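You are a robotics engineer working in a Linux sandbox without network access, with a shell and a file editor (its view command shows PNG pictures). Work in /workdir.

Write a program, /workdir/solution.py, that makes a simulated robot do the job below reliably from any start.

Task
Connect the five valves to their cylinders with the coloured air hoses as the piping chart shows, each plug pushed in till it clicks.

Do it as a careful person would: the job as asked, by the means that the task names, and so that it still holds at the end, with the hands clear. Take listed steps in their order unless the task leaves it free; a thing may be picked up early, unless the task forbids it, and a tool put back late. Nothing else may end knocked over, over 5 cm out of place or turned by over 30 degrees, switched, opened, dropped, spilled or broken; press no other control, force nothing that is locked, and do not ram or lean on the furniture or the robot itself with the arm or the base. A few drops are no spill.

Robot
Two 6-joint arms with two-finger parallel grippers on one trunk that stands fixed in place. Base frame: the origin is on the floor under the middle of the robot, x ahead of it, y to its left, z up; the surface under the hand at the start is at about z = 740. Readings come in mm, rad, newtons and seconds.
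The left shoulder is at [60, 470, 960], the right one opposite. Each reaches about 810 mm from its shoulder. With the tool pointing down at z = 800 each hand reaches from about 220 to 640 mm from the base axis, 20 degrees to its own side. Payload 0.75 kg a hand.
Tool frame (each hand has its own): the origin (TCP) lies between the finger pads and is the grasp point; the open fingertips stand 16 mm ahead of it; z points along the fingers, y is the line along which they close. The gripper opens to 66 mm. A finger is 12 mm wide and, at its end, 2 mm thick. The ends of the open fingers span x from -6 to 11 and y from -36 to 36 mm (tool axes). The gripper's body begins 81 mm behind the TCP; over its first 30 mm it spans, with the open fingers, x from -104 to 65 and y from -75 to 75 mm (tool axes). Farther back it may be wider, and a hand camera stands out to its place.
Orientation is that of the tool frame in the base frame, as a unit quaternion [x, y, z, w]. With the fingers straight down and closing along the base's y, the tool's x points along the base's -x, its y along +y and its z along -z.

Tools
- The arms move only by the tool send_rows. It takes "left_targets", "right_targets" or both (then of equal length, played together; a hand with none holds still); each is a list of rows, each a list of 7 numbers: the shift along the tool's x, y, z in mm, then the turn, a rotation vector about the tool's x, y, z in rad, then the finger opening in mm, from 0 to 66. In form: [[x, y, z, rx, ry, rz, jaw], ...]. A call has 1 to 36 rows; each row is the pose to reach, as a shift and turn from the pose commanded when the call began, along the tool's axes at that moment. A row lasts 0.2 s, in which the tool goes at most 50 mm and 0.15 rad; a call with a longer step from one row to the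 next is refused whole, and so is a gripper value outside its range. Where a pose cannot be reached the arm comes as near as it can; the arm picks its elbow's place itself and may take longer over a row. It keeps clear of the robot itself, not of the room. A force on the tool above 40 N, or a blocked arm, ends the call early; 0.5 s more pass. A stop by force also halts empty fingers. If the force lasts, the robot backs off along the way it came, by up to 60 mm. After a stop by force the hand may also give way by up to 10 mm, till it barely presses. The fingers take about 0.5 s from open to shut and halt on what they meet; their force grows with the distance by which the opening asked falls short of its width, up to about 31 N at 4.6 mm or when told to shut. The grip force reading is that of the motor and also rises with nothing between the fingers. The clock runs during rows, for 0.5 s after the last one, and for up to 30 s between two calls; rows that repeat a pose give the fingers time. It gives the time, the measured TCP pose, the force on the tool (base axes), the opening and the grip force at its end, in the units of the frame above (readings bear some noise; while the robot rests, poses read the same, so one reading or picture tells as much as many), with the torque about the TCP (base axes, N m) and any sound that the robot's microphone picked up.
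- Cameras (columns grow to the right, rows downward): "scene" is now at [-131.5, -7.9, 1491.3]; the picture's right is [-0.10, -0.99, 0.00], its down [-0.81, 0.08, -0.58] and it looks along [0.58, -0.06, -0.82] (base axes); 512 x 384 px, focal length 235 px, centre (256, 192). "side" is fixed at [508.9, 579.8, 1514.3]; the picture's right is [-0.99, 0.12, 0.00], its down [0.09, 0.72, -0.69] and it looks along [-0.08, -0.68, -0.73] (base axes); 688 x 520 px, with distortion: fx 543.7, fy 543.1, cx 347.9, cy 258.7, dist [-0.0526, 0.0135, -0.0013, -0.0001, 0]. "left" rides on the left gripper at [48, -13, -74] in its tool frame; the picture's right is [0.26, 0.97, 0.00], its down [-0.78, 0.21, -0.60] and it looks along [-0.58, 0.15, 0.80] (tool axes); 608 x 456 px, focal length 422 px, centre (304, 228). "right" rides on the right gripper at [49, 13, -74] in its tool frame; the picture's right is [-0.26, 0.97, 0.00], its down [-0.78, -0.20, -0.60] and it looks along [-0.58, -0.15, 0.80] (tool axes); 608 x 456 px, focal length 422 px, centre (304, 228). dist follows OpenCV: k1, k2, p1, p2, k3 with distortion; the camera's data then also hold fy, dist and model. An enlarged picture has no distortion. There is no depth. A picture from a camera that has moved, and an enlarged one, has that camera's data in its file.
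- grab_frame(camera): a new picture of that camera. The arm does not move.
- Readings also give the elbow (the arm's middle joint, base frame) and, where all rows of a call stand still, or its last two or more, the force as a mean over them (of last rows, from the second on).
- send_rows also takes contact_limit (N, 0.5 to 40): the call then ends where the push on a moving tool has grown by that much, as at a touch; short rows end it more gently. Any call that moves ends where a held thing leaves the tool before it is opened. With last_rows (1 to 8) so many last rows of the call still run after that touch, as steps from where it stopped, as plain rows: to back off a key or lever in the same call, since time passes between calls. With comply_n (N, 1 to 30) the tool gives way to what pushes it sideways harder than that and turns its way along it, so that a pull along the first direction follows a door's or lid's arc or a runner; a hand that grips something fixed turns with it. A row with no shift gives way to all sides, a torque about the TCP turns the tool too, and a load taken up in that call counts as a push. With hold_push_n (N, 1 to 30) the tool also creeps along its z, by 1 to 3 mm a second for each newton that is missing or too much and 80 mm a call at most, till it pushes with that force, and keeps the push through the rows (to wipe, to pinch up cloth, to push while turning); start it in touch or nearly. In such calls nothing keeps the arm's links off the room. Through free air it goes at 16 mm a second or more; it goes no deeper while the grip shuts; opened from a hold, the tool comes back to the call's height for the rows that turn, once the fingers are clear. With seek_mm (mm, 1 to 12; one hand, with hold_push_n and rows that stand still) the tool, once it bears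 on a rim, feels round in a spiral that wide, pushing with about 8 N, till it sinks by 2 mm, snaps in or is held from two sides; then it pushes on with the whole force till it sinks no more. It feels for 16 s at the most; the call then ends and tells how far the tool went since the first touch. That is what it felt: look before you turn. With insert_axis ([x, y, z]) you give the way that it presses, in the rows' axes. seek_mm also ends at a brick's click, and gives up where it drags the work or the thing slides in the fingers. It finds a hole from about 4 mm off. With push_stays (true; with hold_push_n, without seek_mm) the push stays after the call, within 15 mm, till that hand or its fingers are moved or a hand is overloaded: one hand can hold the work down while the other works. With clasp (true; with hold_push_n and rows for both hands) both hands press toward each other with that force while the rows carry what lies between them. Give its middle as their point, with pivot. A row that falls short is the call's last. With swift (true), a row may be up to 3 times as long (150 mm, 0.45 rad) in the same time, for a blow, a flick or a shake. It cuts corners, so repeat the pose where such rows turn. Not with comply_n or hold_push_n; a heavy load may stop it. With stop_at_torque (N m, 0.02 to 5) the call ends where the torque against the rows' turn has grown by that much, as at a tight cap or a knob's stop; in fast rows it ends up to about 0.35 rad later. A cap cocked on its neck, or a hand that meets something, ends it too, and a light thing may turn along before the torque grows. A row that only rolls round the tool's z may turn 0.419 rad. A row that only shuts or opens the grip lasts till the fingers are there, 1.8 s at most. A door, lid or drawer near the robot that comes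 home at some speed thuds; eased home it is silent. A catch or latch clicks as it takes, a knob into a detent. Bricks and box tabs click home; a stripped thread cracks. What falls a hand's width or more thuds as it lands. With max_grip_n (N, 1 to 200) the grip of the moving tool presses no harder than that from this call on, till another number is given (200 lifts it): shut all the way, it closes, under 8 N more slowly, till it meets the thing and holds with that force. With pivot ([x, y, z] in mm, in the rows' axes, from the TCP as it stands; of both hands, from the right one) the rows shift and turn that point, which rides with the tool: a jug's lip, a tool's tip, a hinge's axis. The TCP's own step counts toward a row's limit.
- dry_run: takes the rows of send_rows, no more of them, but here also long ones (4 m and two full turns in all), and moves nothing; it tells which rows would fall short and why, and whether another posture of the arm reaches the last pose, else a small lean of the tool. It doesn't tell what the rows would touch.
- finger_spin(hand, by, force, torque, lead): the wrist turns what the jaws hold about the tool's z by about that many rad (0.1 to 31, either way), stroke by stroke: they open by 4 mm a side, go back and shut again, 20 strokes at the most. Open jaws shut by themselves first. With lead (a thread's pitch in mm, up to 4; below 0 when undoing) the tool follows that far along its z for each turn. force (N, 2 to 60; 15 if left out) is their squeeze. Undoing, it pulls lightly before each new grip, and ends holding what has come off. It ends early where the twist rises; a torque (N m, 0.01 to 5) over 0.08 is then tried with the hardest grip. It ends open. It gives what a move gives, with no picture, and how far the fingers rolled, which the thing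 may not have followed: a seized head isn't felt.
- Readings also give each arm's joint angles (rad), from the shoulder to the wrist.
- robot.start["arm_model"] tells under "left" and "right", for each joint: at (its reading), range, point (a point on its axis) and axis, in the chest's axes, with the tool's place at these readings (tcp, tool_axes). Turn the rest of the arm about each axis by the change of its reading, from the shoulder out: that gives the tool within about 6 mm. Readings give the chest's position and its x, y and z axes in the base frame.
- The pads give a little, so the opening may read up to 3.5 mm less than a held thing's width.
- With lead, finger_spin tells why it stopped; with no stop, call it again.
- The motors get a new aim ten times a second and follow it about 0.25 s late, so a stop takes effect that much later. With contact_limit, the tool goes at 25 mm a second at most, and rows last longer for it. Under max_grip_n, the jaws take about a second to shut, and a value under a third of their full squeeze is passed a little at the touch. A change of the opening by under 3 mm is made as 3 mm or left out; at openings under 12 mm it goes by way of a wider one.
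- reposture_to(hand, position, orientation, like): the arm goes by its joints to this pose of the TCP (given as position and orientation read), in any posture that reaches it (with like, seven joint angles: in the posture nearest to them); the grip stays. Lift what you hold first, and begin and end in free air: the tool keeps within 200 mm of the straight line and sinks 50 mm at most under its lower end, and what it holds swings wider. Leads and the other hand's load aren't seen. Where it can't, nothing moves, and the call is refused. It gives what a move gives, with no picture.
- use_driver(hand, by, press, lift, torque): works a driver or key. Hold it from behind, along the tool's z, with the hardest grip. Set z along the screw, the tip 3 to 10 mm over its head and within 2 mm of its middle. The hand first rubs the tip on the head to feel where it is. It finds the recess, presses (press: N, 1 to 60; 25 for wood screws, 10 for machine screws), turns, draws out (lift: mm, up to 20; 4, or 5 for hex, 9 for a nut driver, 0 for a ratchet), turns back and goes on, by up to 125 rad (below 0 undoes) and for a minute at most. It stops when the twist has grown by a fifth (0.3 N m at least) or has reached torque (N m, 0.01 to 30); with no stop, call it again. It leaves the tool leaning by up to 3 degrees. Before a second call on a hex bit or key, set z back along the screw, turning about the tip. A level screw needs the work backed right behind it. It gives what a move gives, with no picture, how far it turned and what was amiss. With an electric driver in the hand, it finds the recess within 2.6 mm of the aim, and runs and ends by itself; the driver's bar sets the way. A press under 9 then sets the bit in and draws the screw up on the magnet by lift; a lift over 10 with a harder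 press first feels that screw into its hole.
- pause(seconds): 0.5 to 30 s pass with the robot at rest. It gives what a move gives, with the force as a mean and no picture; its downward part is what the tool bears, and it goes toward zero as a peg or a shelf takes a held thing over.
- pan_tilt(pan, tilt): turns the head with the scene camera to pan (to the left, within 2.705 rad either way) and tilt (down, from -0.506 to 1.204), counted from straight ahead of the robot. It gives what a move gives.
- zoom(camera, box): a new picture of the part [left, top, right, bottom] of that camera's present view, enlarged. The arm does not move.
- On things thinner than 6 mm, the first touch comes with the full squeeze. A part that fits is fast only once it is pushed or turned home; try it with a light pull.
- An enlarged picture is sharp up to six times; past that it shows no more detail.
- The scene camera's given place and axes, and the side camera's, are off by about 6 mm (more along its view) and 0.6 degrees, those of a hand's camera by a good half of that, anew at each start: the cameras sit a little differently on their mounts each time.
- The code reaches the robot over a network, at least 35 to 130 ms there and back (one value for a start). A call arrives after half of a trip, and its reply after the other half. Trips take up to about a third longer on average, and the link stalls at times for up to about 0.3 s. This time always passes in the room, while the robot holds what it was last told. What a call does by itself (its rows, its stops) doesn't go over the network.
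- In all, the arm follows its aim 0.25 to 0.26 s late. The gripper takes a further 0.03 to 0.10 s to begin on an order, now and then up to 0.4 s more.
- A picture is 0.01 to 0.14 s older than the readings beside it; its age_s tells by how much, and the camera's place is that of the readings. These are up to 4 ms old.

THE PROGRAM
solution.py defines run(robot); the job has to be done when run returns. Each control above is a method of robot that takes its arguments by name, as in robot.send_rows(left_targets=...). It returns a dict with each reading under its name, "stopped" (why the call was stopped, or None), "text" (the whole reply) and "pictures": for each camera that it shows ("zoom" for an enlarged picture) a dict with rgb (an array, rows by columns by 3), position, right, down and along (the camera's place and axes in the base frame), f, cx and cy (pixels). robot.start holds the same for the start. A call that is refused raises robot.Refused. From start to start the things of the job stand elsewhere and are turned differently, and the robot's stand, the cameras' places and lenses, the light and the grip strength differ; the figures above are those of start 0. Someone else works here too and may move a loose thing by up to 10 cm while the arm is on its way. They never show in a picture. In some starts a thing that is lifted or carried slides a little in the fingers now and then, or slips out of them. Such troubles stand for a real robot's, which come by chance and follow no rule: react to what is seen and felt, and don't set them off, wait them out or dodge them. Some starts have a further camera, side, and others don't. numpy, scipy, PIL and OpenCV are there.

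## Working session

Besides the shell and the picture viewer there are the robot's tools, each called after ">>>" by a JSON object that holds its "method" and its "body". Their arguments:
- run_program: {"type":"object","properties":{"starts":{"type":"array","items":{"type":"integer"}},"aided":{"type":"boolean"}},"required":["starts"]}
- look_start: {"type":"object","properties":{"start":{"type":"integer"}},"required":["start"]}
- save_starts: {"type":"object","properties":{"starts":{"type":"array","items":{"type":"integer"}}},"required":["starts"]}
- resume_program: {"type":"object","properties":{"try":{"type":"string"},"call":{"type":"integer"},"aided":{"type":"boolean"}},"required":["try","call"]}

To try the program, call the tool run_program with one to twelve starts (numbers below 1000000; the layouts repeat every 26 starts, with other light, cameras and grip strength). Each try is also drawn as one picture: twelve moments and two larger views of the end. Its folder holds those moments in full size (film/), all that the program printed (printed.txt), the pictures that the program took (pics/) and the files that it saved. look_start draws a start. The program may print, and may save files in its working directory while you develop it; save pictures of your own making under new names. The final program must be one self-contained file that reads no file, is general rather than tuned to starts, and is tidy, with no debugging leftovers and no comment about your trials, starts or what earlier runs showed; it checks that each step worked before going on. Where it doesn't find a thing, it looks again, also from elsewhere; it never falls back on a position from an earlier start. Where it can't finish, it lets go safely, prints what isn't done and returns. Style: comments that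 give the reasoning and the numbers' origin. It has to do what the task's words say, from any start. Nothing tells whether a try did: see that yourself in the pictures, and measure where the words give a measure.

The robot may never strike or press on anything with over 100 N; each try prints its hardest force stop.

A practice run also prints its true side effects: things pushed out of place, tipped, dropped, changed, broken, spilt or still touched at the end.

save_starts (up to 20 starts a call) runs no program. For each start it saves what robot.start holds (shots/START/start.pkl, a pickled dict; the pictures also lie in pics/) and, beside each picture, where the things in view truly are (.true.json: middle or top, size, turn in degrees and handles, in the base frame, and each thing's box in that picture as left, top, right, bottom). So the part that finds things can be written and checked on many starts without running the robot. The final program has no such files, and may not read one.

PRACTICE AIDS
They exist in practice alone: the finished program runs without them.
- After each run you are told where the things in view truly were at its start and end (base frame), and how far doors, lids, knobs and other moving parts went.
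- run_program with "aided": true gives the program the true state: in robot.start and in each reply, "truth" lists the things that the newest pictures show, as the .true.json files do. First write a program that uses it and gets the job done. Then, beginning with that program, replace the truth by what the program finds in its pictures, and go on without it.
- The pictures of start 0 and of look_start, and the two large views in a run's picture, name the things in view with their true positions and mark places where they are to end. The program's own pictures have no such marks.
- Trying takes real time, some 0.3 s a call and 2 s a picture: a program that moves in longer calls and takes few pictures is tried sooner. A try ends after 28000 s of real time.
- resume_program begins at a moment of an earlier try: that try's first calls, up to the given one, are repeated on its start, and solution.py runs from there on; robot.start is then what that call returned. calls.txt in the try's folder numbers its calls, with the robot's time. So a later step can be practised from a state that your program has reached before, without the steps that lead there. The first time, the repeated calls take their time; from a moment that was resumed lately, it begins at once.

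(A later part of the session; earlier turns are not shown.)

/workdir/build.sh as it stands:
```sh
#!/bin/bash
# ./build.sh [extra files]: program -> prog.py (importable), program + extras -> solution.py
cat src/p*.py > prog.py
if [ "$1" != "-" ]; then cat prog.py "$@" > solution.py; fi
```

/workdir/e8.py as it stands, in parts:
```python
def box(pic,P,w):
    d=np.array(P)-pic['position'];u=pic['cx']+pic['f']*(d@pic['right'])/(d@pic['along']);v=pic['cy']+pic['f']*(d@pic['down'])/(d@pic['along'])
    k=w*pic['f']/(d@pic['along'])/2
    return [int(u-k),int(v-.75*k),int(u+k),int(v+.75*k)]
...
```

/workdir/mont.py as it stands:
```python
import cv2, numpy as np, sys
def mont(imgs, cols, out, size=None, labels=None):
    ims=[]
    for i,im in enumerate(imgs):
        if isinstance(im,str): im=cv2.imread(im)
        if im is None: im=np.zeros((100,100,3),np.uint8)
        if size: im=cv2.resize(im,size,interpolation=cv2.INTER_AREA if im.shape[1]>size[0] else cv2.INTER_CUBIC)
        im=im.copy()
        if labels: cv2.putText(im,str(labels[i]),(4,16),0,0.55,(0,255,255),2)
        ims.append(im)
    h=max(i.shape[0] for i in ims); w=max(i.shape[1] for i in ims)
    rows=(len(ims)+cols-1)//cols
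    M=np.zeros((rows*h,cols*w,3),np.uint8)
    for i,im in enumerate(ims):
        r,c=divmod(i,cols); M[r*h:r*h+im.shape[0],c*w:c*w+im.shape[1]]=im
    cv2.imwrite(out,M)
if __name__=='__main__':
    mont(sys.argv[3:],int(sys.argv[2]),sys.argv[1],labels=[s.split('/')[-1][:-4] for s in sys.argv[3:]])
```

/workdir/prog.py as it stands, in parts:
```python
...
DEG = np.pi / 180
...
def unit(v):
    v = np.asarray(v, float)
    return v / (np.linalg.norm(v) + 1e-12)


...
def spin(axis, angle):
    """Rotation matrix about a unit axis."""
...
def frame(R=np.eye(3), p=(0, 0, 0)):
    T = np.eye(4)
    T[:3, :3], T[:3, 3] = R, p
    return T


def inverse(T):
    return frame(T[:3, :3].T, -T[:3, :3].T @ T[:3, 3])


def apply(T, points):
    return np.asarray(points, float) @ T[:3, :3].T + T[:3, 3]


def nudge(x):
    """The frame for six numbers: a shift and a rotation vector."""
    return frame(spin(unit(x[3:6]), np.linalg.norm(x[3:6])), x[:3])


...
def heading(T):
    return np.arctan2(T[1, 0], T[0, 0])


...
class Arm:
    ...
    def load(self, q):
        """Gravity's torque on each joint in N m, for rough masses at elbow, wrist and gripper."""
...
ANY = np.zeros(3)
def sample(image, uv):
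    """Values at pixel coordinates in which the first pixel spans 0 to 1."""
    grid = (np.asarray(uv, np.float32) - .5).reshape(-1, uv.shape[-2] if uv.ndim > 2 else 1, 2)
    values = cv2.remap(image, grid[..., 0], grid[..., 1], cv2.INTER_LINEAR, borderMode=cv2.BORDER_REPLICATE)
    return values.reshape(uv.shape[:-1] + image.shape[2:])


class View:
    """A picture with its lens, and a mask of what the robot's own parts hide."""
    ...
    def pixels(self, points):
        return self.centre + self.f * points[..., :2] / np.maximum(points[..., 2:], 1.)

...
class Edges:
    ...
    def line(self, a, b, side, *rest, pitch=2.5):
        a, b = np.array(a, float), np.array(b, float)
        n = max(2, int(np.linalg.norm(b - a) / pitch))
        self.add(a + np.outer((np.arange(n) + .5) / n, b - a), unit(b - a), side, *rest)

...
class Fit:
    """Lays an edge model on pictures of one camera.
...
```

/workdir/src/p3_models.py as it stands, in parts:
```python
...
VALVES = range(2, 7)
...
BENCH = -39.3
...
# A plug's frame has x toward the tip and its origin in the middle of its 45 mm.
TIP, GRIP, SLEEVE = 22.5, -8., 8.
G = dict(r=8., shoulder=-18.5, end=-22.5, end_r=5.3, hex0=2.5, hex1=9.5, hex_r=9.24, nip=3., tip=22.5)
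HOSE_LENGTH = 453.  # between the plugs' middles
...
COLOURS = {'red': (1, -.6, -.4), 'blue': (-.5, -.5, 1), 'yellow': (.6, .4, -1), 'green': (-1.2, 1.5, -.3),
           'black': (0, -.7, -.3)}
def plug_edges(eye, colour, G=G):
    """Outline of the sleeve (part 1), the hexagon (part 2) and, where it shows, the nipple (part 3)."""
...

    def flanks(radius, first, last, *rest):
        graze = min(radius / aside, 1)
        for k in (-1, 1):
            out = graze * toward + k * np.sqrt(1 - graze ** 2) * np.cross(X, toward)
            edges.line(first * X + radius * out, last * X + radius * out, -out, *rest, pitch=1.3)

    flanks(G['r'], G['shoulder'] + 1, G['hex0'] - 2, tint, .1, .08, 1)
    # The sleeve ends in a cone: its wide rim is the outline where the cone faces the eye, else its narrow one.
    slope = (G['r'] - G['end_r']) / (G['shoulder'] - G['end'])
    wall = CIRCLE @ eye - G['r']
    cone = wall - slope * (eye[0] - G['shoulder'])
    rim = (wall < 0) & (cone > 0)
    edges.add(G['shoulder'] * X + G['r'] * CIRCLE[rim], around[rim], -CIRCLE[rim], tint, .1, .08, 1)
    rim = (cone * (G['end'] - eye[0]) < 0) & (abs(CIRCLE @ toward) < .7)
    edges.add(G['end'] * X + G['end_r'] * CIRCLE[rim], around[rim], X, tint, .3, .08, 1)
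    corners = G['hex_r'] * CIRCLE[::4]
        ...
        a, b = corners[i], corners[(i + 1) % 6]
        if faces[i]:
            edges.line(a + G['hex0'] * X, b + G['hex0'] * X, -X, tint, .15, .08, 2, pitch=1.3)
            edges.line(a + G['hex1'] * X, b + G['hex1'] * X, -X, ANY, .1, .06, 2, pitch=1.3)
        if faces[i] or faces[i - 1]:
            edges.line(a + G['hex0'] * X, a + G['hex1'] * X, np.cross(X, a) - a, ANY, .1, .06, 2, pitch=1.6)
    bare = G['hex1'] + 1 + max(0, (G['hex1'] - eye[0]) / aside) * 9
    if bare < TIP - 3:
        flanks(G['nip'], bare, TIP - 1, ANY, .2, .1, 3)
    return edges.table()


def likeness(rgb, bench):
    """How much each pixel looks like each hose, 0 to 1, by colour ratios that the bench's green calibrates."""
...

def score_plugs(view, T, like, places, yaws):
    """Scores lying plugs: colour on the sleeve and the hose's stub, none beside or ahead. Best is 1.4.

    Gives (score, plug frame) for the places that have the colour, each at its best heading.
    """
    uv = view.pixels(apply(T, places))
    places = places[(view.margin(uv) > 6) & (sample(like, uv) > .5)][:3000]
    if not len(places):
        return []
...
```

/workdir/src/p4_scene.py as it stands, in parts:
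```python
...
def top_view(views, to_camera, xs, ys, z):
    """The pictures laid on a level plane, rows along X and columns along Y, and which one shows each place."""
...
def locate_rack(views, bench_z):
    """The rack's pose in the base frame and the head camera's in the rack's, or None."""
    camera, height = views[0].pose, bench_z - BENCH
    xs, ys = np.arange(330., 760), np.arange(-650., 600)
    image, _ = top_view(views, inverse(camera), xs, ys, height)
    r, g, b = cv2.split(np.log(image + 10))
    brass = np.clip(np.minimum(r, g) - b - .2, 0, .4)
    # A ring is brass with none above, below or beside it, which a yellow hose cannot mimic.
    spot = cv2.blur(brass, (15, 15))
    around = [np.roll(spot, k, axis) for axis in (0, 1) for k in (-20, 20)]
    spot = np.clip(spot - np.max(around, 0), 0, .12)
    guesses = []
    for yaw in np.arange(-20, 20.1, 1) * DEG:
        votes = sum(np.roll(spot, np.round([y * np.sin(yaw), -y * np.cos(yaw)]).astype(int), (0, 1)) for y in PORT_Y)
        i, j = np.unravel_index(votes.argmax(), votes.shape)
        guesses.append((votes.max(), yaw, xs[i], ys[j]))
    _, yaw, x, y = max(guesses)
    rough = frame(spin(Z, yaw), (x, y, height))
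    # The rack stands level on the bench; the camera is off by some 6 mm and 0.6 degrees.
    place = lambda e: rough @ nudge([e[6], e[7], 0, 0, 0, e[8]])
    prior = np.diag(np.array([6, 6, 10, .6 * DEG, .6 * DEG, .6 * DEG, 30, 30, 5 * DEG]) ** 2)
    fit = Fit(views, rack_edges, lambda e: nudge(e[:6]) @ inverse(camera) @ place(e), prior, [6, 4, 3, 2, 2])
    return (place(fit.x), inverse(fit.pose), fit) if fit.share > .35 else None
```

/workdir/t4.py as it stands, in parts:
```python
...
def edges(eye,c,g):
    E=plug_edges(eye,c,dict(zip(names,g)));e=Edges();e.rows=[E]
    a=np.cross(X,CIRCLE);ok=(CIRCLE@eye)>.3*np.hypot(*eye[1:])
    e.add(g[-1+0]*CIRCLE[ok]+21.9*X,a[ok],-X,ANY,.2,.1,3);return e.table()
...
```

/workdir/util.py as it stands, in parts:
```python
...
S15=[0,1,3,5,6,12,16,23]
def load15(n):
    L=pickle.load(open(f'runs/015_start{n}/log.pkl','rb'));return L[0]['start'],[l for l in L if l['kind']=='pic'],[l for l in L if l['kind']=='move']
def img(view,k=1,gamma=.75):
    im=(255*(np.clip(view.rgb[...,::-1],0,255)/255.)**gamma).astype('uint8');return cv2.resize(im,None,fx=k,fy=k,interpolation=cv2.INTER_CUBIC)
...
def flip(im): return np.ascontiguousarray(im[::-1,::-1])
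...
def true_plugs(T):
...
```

```bash
cd /workdir && ls runs/01[0-4]*/pics/*side* runs/00*/pics/*side* runs/01[0-4]*/pics/*zoom*png 2>/dev/null | grep png | head -30; ls runs/014*/film | head -30; python3 - <<'E'
from util import *
import json
st,P,_=load15(0)
v=View(st['pictures']['side']);im=img(v,3,.5)
for h in('left','right'):
    tool=frame(Rotation.from_quat(st[h+'_orientation']).as_matrix(),st[h+'_position'])
    for box,col in(([-104,65,-75,75,-81,-111],(0,255,0)),):
        C=np.array(list(itertools.product(box[:2],box[2:4],box[4:])),float);uv=v.pixels(apply(inverse(v.pose)@tool,C))*3
        for i,j in itertools.combinations(range(8),2):
            if bin(i^j).count('1')==1: cv2.line(im,tuple(uv[i].astype(int)),tuple(uv[j].astype(int)),col,1)
    uv=v.pixels(apply(inverse(v.pose)@tool,[[48,-13 if h=='left' else 13,-74],[0,0,0]]))*3
    for u in uv: cv2.circle(im,tuple(u.astype(int)),4,(0,0,255),-1)
cv2.imwrite('v/a.png',im[0:900,1000:2064])
E
```

```text
runs/003_start0/pics/000_side.png
runs/004_start0/pics/000_side.png
runs/005_start0/pics/000_side.png
runs/006_start0/pics/000_side.png
runs/009_start0/pics/000_side.png
runs/010_start0/pics/000_side.png
runs/011_start0/pics/000_side.png
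runs/012_start0/pics/046_zoom.png
runs/012_start0/pics/058_zoom.png
runs/014_start0/pics/066_zoom.png
00_18s.png
01_24s.png
02_24s.png
03_29s.png
04_29s.png
05_35s.png
06_35s.png
07_41s.png
08_41s.png
09_47s.png
10_47s.png
11_48s.png
```

View /workdir/v/a.png

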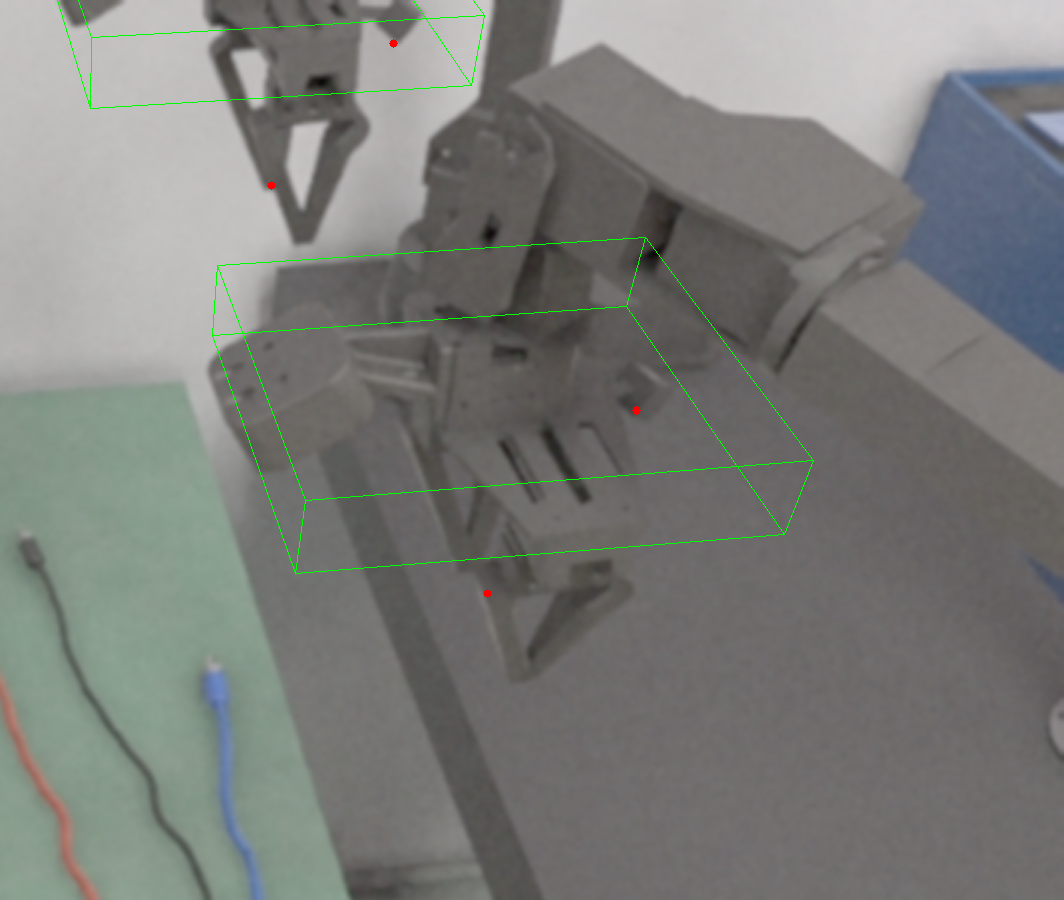

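```bash
cd /workdir && python3 - <<'E'
s=open('src/p3_models.py').read()
s=s.replace("G = dict(r=8., shoulder=-18.5, end=-22.5, end_r=5.3, hex0=2.5, hex1=9.5, hex_r=9.24, nip=3., tip=22.5)","G = dict(r=7.35, shoulder=-18.4, end=-22.5, end_r=5., hex0=2.2, hex1=9.2, hex_r=8.5, nip=3.)")
s=s.replace("TIP, GRIP, SLEEVE = 22.5, -8., 8.","TIP, GRIP, SLEEVE = 22.5, -8., 7.35\nLYING = BENCH + 8  # height of a lying plug's axis")
a=s.index("    def flanks(");b=s.index("    # The sleeve ends in a cone")
s=s[:a]+'''    def flanks(first, narrow, last, wide, *rest):
        graze = (wide + (wide - narrow) * (eye[0] - last) / (last - first)) / aside
        for k in (-1, 1) if abs(graze) < .9 else ():
            out = graze * toward + k * np.sqrt(1 - graze ** 2) * np.cross(X, toward)
            edges.line(first * X + narrow * out, last * X + wide * out, -out, *rest, pitch=1.3)

    flanks(G['shoulder'] + 1, SLEEVE, G['hex0'] - 2, SLEEVE, tint, .1, .08, 1)
    flanks(G['end'], G['end_r'], G['shoulder'], SLEEVE, tint, .15, .08, 1)
'''+s[b:]
s=s.replace("flanks(G['nip'], bare, TIP - 1, ANY, .2, .1, 3)","flanks(bare, G['nip'], TIP - 1, G['nip'], ANY, .2, .1, 3)")
a=s.index("def score_plugs(");
s=s[:a]+'''def find_plugs(view, T, like, places, yaws):
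    """Lying plugs of one colour as (score, frame), best first, tried with the sleeve at each place and heading.

    The colour counts for a plug on the sleeve and the hose's stub, and against it beside and ahead;
    a clear plug scores 1.4, the same plug taken back to front about 1.
    """
    uv = view.pixels(apply(T, places))
    places = places[(view.margin(uv) > 6) & (sample(like, uv) > .5)][:4000] if len(places) else places
    if not len(places):
        return []
    axis = np.c_[np.cos(yaws), np.sin(yaws), 0 * yaws]
    ray = places - inverse(T)[:3, 3]
    side = np.cross(axis, (ray / np.linalg.norm(ray, axis=1, keepdims=True))[:, None])
    sine = np.linalg.norm(side, axis=-1, keepdims=True)
    # Seen aslant, the sleeve's round ends cover this much more of its axis.
    side, overhang = side / sine, SLEEVE * np.sqrt(1 - np.minimum(sine, 1) ** 2) / sine

    def mean(alongs, acrosses):
        total = 0
        for along, across in itertools.product(alongs, acrosses):
            uv = view.pixels(apply(T, places[:, None] + along * axis + across * side))
            total = total + np.where(sample(view.hidden, uv) > 0, .5, sample(like, uv))
        return total / len(alongs) / len(acrosses)

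    score = (mean((-8, -3, 3, 8), (-5, 0, 5)) - .6 * mean((-8, 0, 8), (-10, 10))
             - .5 * mean((13 + overhang, 17 + overhang), (-4, 0, 4)) - .4 * mean((-17 - overhang,), (-7, 7))
             + .4 * mean((-17 - overhang, -23 - overhang), (0,)))
    plugs = []
    while score.max() > .5 and len(plugs) < 4:
        i, k = np.unravel_index(score.argmax(), score.shape)
        near = np.linalg.norm(places - places[i], axis=1) < 22
        rows, columns = np.nonzero((score > score[i, k] - .04) & near[:, None] & (axis @ axis[k] > .8))
        way = unit(axis[columns].mean(0))
        plugs.append((score[i, k], frame(spin(Z, np.arctan2(way[1], way[0])), places[rows].mean(0) - GRIP * way)))
        score[near] = 0
    return plugs


def fit_plug(views, colour, T, prior, reaches, rolls=(0, 15, 30, 45)):
    """Fits a plug near T (plug to camera), starting from several rolls of its hexagon (degrees)."""
    def attempt(roll):
        pose = lambda x: T @ nudge([*x[:3], 0, *x[4:]]) @ frame(spin(X, x[3] + roll * DEG))
        return Fit(views, lambda eye: plug_edges(eye, colour), pose, prior, reaches)

    return max(map(attempt, rolls), key=lambda fit: fit.share + fit.met[fit.parts == 2].sum() / 100)


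def box(xs, ys, zs):
    return np.array([xs, ys, zs], float).T


# What the rack fills, as boxes of lowest and highest corner.
RACK_BOXES = np.array([box((4, 80), (-335, 275), (-40, -31)), box((4, 80), (-108, 108), (-31, 60))]
                      + [box(xs, (y - half, y + half), (-31, top - 25 * (name == 'LIFT')))
                         for port, (name, y) in enumerate(zip(PORTS, PORT_Y)) if port not in VALVES
                         for xs, half, top in (((4, 52), 23, 135), ((18, 38), 10, 165))])
'''
open('src/p3_models.py','w').write(s)
s=open('src/p4_scene.py').read()
s=s.replace("return (place(fit.x), inverse(fit.pose), fit) if fit.share > .35 else None","return (place(fit.x), inverse(fit.pose)) if fit.share > .6 else None")
s+='''

def zoom_tiles(robot, whole, corners):
    """Enlarged pictures, side by side and overlapping, that cover some points of the base frame."""
    uv = whole.pixels(apply(inverse(whole.pose), corners))
    low, high = np.maximum(uv.min(0), 0), np.minimum(uv.max(0), whole.size)
    height = high[1] - low[1]
    width = min(height * 4 / 3, high[0] - low[0])
    count = int(np.ceil((high[0] - low[0] - 20) / (width - 20)))
    boxes = [[left, low[1], left + width, high[1]] for left in np.linspace(low[0], high[0] - width, count)]
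    return [zoom(robot, 'scene', b) for b in boxes]


def grab(robot, camera):
    return View(robot.grab_frame(camera=camera)['pictures'][camera])


def zoom(robot, camera, edges):
    return View(robot.zoom(camera=camera, box=[int(round(e)) for e in edges])['pictures']['zoom'])


def sheets(view):
    """Outlines of the large white patches in a picture, the most colourful first."""
    grey = view.rgb.min(-1)
    found = []
    for level in (.92, .8, .7):
        white = cv2.morphologyEx(np.uint8(grey > level * np.percentile(grey, 97)), cv2.MORPH_OPEN, np.ones((3, 3)))
        for outline in cv2.findContours(white, cv2.RETR_EXTERNAL, cv2.CHAIN_APPROX_SIMPLE)[0]:
            x, y, w, h = cv2.boundingRect(outline)
            if cv2.contourArea(cv2.convexHull(outline)) > 2500 and max(w, h) < 220:
                r, g, b = cv2.split(view.rgb[y:y + h, x:x + w])
                found.append((-int((b > 1.25 * np.maximum(r, g)).sum() > 8), -level, (x - 4, y - 4, x + w + 4, y + h + 4)))
    return [edges for _, _, edges in sorted(found)]


def read_chart(view, bench):
    """The hose colour for each port, or None.

    The chart draws the ten parts as grey boxes in the order in which they stand on the rack,
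    and each hose as a line of its colour that ends in a dot on the lower edge of two boxes.
    """
    r, g, b = cv2.split(np.log(view.rgb + 10))
    bright = g > np.percentile(g, 70) - .3
    cool = b - r - np.median((b - r)[g > np.percentile(g, 60)])
    likes = likeness(view.rgb, bench)
    for level in (.08, .11, .055, .14):
        mask = np.uint8(bright & (cool > level) & (cool < .4))
        boxes = []
        for outline in cv2.findContours(mask, cv2.RETR_LIST, cv2.CHAIN_APPROX_NONE)[0]:
            x, y, w, h = cv2.boundingRect(outline)
            if 12 < w < 80 and 1.1 * w < h < 2.2 * w and cv2.contourArea(cv2.convexHull(outline)) > .65 * w * h:
                foot = outline[outline[:, 0, 1] > y + .8 * h, 0]
                boxes.append(((foot[:, 0].min() + foot[:, 0].max()) // 2, y + h, w))
        if len(boxes) != len(PORTS):
            continue
        reach = min(w for _, _, w in boxes) // 3
        colours = [max(likes, key=lambda c: likes[c][y:y + 2 * reach, x - reach:x + reach + 1].sum())
                   for x, y, _ in sorted(boxes)]
        at_valves = [colours[port] for port in VALVES]
        if sorted(at_valves) == sorted(COLOURS) and all(colours.count(c) == 2 for c in COLOURS):
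            return colours
    return None


class Survey:
    """What lies on the bench now, from the head camera's pictures; `camera` is its pose in the rack's frame."""

    XS, YS = np.arange(-400., 60, 2), np.arange(-600., 560, 2)

    def __init__(self, views, camera):
        self.views, self.T = views, inverse(camera)
        self.image, source = top_view(views, self.T, self.XS, self.YS, LYING)
        self.grid = np.stack(np.meshgrid(self.XS, self.YS, [LYING], indexing='ij'), -1)[:, :, 0]
        self.bench = np.median(self.image[(source >= 0) & (abs(self.grid[..., 0] + 120) < 100)
                                          & (abs(self.grid[..., 1]) < 350)], 0)
        self.map_bench(source >= 0)
        self.plugs = {colour: self.find(colour) for colour in COLOURS}

    def map_bench(self, seen):
        """Tells open bench, with whatever thin things lie on it, from bulky things and the void round it."""
        r, g, b = cv2.split(np.log((self.image + 10) / (self.bench + 10)))
        green = seen & (abs(g - r) < .14) & (abs(g - b) < .14)
        likes = likeness(self.image, self.bench)
        # Hoses and plugs are under 20 mm thick, and side by side they are still not one colour.
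        disc = cv2.getStructuringElement(cv2.MORPH_ELLIPSE, (11, 11))
        thick = lambda mask: cv2.morphologyEx(np.uint8(mask), cv2.MORPH_OPEN, disc) > 0
        self.hoses = {c: (like > .5) & ~thick(like > .3) for c, like in likes.items()}
        bulky = thick(~green & ~np.any(list(self.hoses.values()), 0))
        self.open = ~bulky & (self.grid[..., 0] < 0)
        for c in COLOURS:
            self.hoses[c] &= cv2.erode(np.uint8(~bulky), np.ones((3, 3))) > 0
        rack = (self.grid[..., 0] > -14) & (self.grid[..., 1] > -400) & (self.grid[..., 1] < 340)
        self.foreign = cv2.distanceTransform(np.uint8(~bulky | rack), cv2.DIST_L2, 3) * 2
        self.inland = cv2.distanceTransform(np.uint8(self.open), cv2.DIST_L2, 3) * 2

    def value(self, image, points):
        """A map's values at points of the rack's frame."""
        uv = np.stack([points[..., 1] - self.YS[0], points[..., 0] - self.XS[0]], -1) / 2 + .5
        return sample(np.float32(image), uv)

    def find(self, colour):
        """The loose plugs of a colour, best first."""
        core = cv2.blur(np.float32(self.hoses[colour]), (5, 5)) > .7
        plugs = []
        for view in self.views:
            like = likeness(view.rgb, self.bench)[colour]
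            for score, plug in find_plugs(view, self.T, like, self.grid[core], np.arange(0, 360, 6) * DEG):
                margin = view.margin(view.pixels(apply(self.T @ plug, [[-40, 0, 0], [25, 0, 0]]))).min()
                plugs.append((score + min(margin, 0) / 50, plug))
        kept = []
        for score, plug in sorted(plugs, key=lambda found: -found[0]):
            sleeve = apply(plug, GRIP * X)
            if score > .8 and all(np.linalg.norm(sleeve - apply(other, GRIP * X)) > 22 for _, other in kept):
                kept.append((score, plug))
        return kept
'''
open('src/p4_scene.py','w').write(s)
E
./build.sh -; cat >> util.py <<'E'
def show_survey(S,k=1):
    im=(255*(S.image[...,::-1]/255)**.75).astype('uint8');im=cv2.resize(im,None,fx=k,fy=k)
    cv2.drawContours(im,[c*k for c in cv2.findContours(np.uint8(S.open),cv2.RETR_LIST,cv2.CHAIN_APPROX_NONE)[0]],-1,(255,0,255),1)
    px=lambda p:(int((p[1]-S.YS[0])/2*k),int((p[0]-S.XS[0])/2*k))
    for c,l in S.plugs.items():
        for sc,F in l: cv2.arrowedLine(im,px(F[:3,3]),px(apply(F,[50,0,0])),(255,255,255) if sc>1.15 else (0,128,255),1)
    return flip(im)
E
cat > t3.py <<'E'
from util import *
RK=pickle.load(open('racks15.pkl','rb'));ims=[]
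for n in S15:
    st,P,_=load15(n);rack,cam=RK[n];TP=[(c,inverse(rack)@F) for c,F in true_plugs(P[0]['truth'])]
    V=[View(p['pic']) for p in P[1:3]];t=time.time();S=Survey(V,cam)
    print(n,round(time.time()-t,1),{c:[round(float(a[0]),2) for a in l] for c,l in S.plugs.items()},sheets(View(P[0]['pic']))[:3],read_chart(View(P[3]['pic']),S.bench))
    ims.append(show_survey(S))
mont(ims,3,'v/a.png')
E
python3 t3.py
```

```text
0 0.9 {'red': [1.4, 1.4], 'blue': [1.4, 1.4], 'yellow': [1.4], 'green': [1.4, 0.85, 0.8], 'black': [1.31, 1.22, 1.08, 1.04, 1.0, 0.98, 0.8]} [(-4, 14, 146, 55), (20, 98, 139, 174), (213, 62, 326, 106)] None
1 0.8 {'red': [1.4, 1.4], 'blue': [1.4, 1.4, 0.95, 0.81, 0.81], 'yellow': [1.4], 'green': [1.4, 0.93, 0.86, 0.84, 0.83], 'black': [1.32, 1.26, 1.1, 1.06, 1.02, 0.97, 0.89]} [(5, 89, 129, 170), (176, 81, 297, 145), (0, 88, 130, 171)] None
3 0.8 {'red': [1.4, 0.84], 'blue': [1.4, 1.4, 0.87], 'yellow': [1.4, 1.4, 0.89, 0.86], 'green': [1.39, 0.99, 0.95, 0.87, 0.86, 0.84], 'black': [1.38, 1.37, 1.13, 1.13, 1.1, 1.1, 0.92, 0.92]} [(16, 90, 143, 171), (227, 57, 352, 103), (229, 86, 348, 152)] None
5 0.8 {'red': [1.4, 1.4], 'blue': [1.4, 0.92, 0.84, 0.84, 0.82], 'yellow': [1.4, 0.92, 0.84, 0.8], 'green': [1.4, 1.4, 0.9, 0.89, 0.85], 'black': [1.31, 1.3, 1.15, 1.07, 1.05, 0.95, 0.91]} [(-4, -4, 160, 26), (-4, 21, 188, 61), (51, 101, 159, 173)] None
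6 0.8 {'red': [1.4, 0.87, 0.82, 0.81], 'blue': [1.4, 1.39], 'yellow': [1.4, 1.4, 0.83, 0.81, 0.8], 'green': [0.89, 0.86, 0.83, 0.82, 0.81], 'black': [1.35, 1.27, 1.08, 1.06, 1.05, 0.93]} [(227, 79, 346, 142), (225, 49, 350, 142), (-4, -4, 178, 40)] None
12 0.8 {'red': [1.4, 1.4, 0.91, 0.84], 'blue': [1.4, 1.4], 'yellow': [1.4, 1.4], 'green': [1.4, 1.39], 'black': [1.38, 1.36, 1.09, 1.05, 1.04, 0.96, 0.81]} [(-4, 26, 188, 66), (47, 107, 157, 180), (231, 100, 336, 156)] None
16 0.8 {'red': [1.4, 1.4], 'blue': [1.4, 1.4, 0.81, 0.81], 'yellow': [1.4, 1.4, 0.88, 0.86, 0.84, 0.81], 'green': [1.4, 1.4], 'black': [1.38, 1.25, 1.1, 1.07, 1.07, 0.94, 0.82, 0.81]} [(221, 97, 324, 151), (219, 70, 330, 152), (-4, 23, 187, 64)] None
23 0.8 {'red': [1.4, 1.4], 'blue': [1.4, 1.4, 0.85], 'yellow': [1.4, 1.4, 0.84, 0.82], 'green': [1.4, 0.87, 0.84, 0.81], 'black': [1.35, 1.28, 1.1, 1.05, 1.02, 0.8]} [(47, 106, 151, 174), (219, 102, 315, 153), (-4, 75, 152, 174)] None
```

View /workdir/v/a.png

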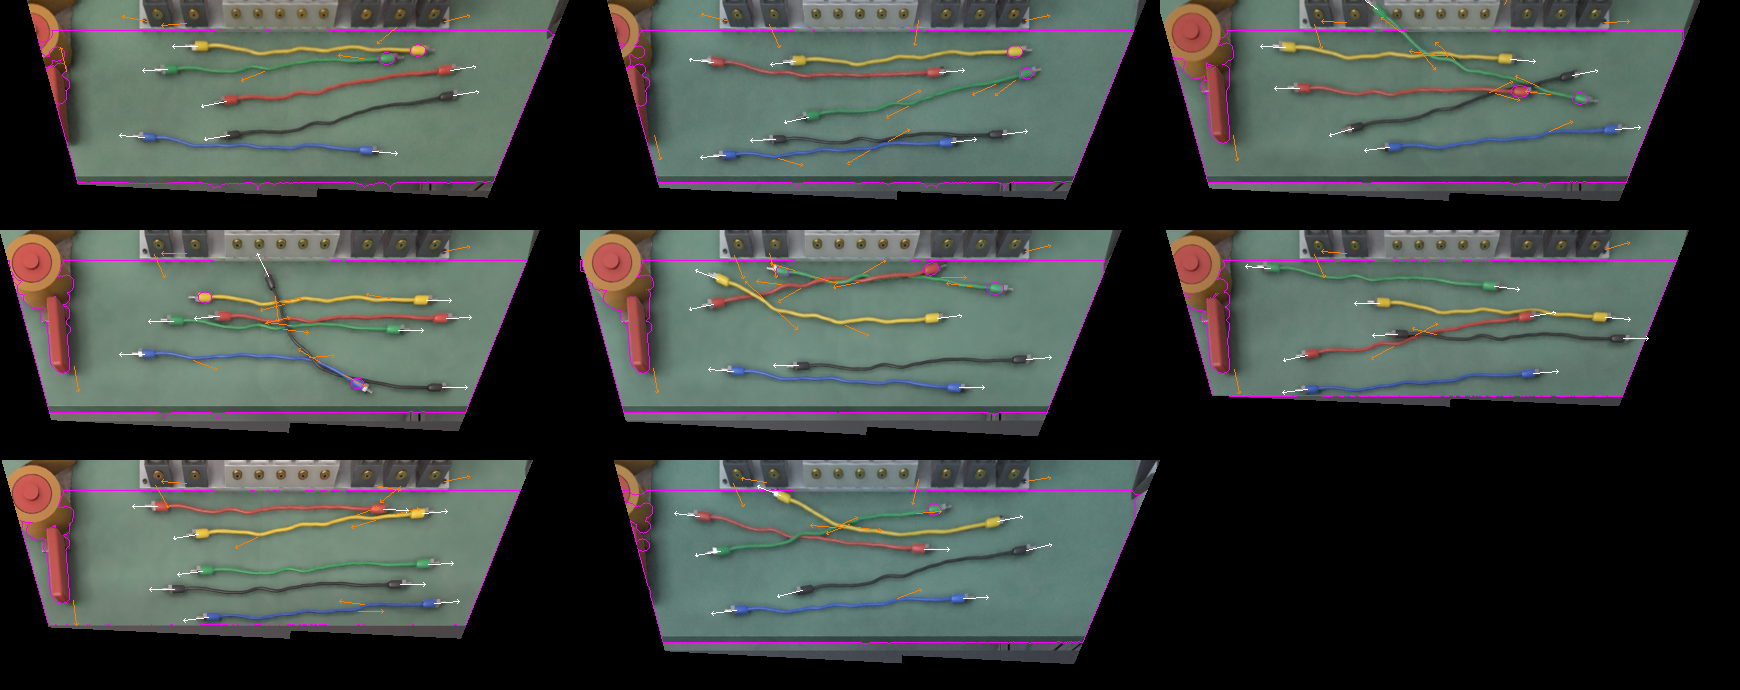

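```bash
cd /workdir && python3 - <<'E'
s=open('src/p4_scene.py').read()
a=s.index("def sheets(");b=s.index("def read_chart(")
s=s[:a]+'''def sheets(view):
    """Boxes round the sheets of warm white paper in a picture, those with blue print first."""
    r, g, b = cv2.split(np.log(view.rgb + 10))
    bright = np.minimum(g, b) > np.percentile(g, 95) - .45
    warmth = r - b - np.percentile((r - b)[bright], 25)
    blue = cv2.blur(b - r, (3, 3)) - cv2.medianBlur(b - r, 5) > .08
    found = []
    for rank, mask in enumerate([bright & (warmth > level) for level in (.07, .11, .04)]
                                + [g > np.percentile(g, 95) - .15]):
        mask = cv2.morphologyEx(np.uint8(mask), cv2.MORPH_OPEN, np.ones((2, 2)))
        for outline in cv2.findContours(mask, cv2.RETR_EXTERNAL, cv2.CHAIN_APPROX_SIMPLE)[0]:
            x, y, w, h = cv2.boundingRect(outline)
            if 60 < min(w, h) and max(w, h) < 220:
                inside = np.s_[y + h // 6:y + 5 * h // 6, x + w // 6:x + 5 * w // 6]
                printed = (blue & (b > g + .15))[inside].sum() > 10
                found.append((not printed, rank, (x - 3, y - 3, x + w + 3, y + max(h * .7, w * .75))))
    return [edges for _, _, edges in sorted(found)]


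'''+s[b:]
s=s.replace("(cv2.MORPH_ELLIPSE, (11, 11))","(cv2.MORPH_ELLIPSE, (13, 13))").replace("~thick(like > .3)","~thick(like > .5)").replace("under 20 mm thick","under 25 mm thick")
s=s.replace("""            self.hoses[c] &= cv2.erode(np.uint8(~bulky), np.ones((3, 3))) > 0
""","""            self.hoses[c] &= (cv2.erode(np.uint8(~bulky), np.ones((3, 3))) > 0) & (self.grid[..., 0] < -2)
""")
open('src/p4_scene.py','w').write(s)
E
./build.sh -; cat > t6.py <<'E'
from util import *
ims=[]
for n in range(0,26,2):
    s=pickle.load(open(f'shots/{n}/start.pkl','rb'));v=View(s['pictures']['scene']);im=img(v)
    for i,b in enumerate(sheets(v)[:3][::-1]): cv2.rectangle(im,(int(b[0]),int(b[1])),(int(b[2]),int(b[3])),(0,0,255) if b==sheets(v)[0] else (255,0,0),1)
    ims.append(im[:200,:450])
for n in S15[:7]:
    st,P,_=load15(n);v=View(P[0]['pic']);im=img(v)
    for i,b in enumerate(sheets(v)[:3][::-1]): cv2.rectangle(im,(int(b[0]),int(b[1])),(int(b[2]),int(b[3])),(0,0,255) if b==sheets(v)[0] else (255,0,0),1)
    ims.append(im[:200,:450])
mont(ims,4,'v/b.png')
E
python3 t6.py; python3 t3.py | cut -c1-200
```

```text
0 0.6 {'red': [1.4, 1.4], 'blue': [1.4, 1.4], 'yellow': [1.4, 1.4], 'green': [1.4, 1.4, 0.85, 0.8], 'black': [1.31, 1.22, 0.98, 0.93, 0.88]} [(23, 100, 140, 186.25), (215, 63, 327, 145.5), (218, 66, 2
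1 0.5 {'red': [1.4, 1.4], 'blue': [1.4, 1.4, 0.95, 0.81, 0.81], 'yellow': [1.4, 1.4], 'green': [1.4, 1.4, 0.86, 0.84, 0.83], 'black': [1.32, 1.26, 0.97, 0.88, 0.84]} [(175, 56, 299, 147.5), (180, 57, 
3 0.4 {'red': [1.4, 1.4, 0.84, 0.81], 'blue': [1.4, 1.4, 0.87], 'yellow': [1.4, 1.4, 0.89, 0.86], 'green': [1.4, 0.99, 0.95, 0.87, 0.86], 'black': [1.38, 1.37, 0.92, 0.92, 0.89]} [(18, 92, 144, 185.0)
5 0.5 {'red': [1.4, 1.4], 'blue': [1.4, 1.4, 0.92, 0.84, 0.84, 0.82], 'yellow': [1.4, 1.4, 0.92, 0.84, 0.8], 'green': [1.4, 1.4, 0.9, 0.89, 0.85], 'black': [1.31, 1.3, 0.95, 0.91, 0.86, 0.82]} [(209, 
6 0.5 {'red': [1.4, 1.4, 0.87, 0.82, 0.81], 'blue': [1.4, 1.39], 'yellow': [1.4, 1.4, 0.83, 0.81, 0.8], 'green': [1.4, 1.39, 0.89, 0.86, 0.83, 0.81], 'black': [1.35, 1.27, 0.93, 0.86]} [(227, 51, 350,
12 0.5 {'red': [1.4, 1.4, 0.91, 0.84], 'blue': [1.4, 1.4], 'yellow': [1.4, 1.4], 'green': [1.4, 1.39], 'black': [1.38, 1.36, 0.96, 0.86, 0.85, 0.81]} [(46, 109, 158, 191.5), (232, 78, 341, 158.25), (2
16 0.5 {'red': [1.4, 1.4], 'blue': [1.4, 1.4, 0.81, 0.81], 'yellow': [1.4, 1.4, 0.88, 0.86, 0.84, 0.81], 'green': [1.4, 1.4], 'black': [1.38, 1.25, 0.94, 0.9]} [(222, 72, 330, 151.5), (221, 71, 331, 1
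23 0.6 {'red': [1.4, 1.4, 0.82], 'blue': [1.4, 1.4, 0.85], 'yellow': [1.4, 1.4, 0.84, 0.82], 'green': [1.4, 1.4, 0.87, 0.84, 0.81], 'black': [1.35, 1.28, 0.87]} [(219, 80, 318, 152.75), (221, 81, 301,
```

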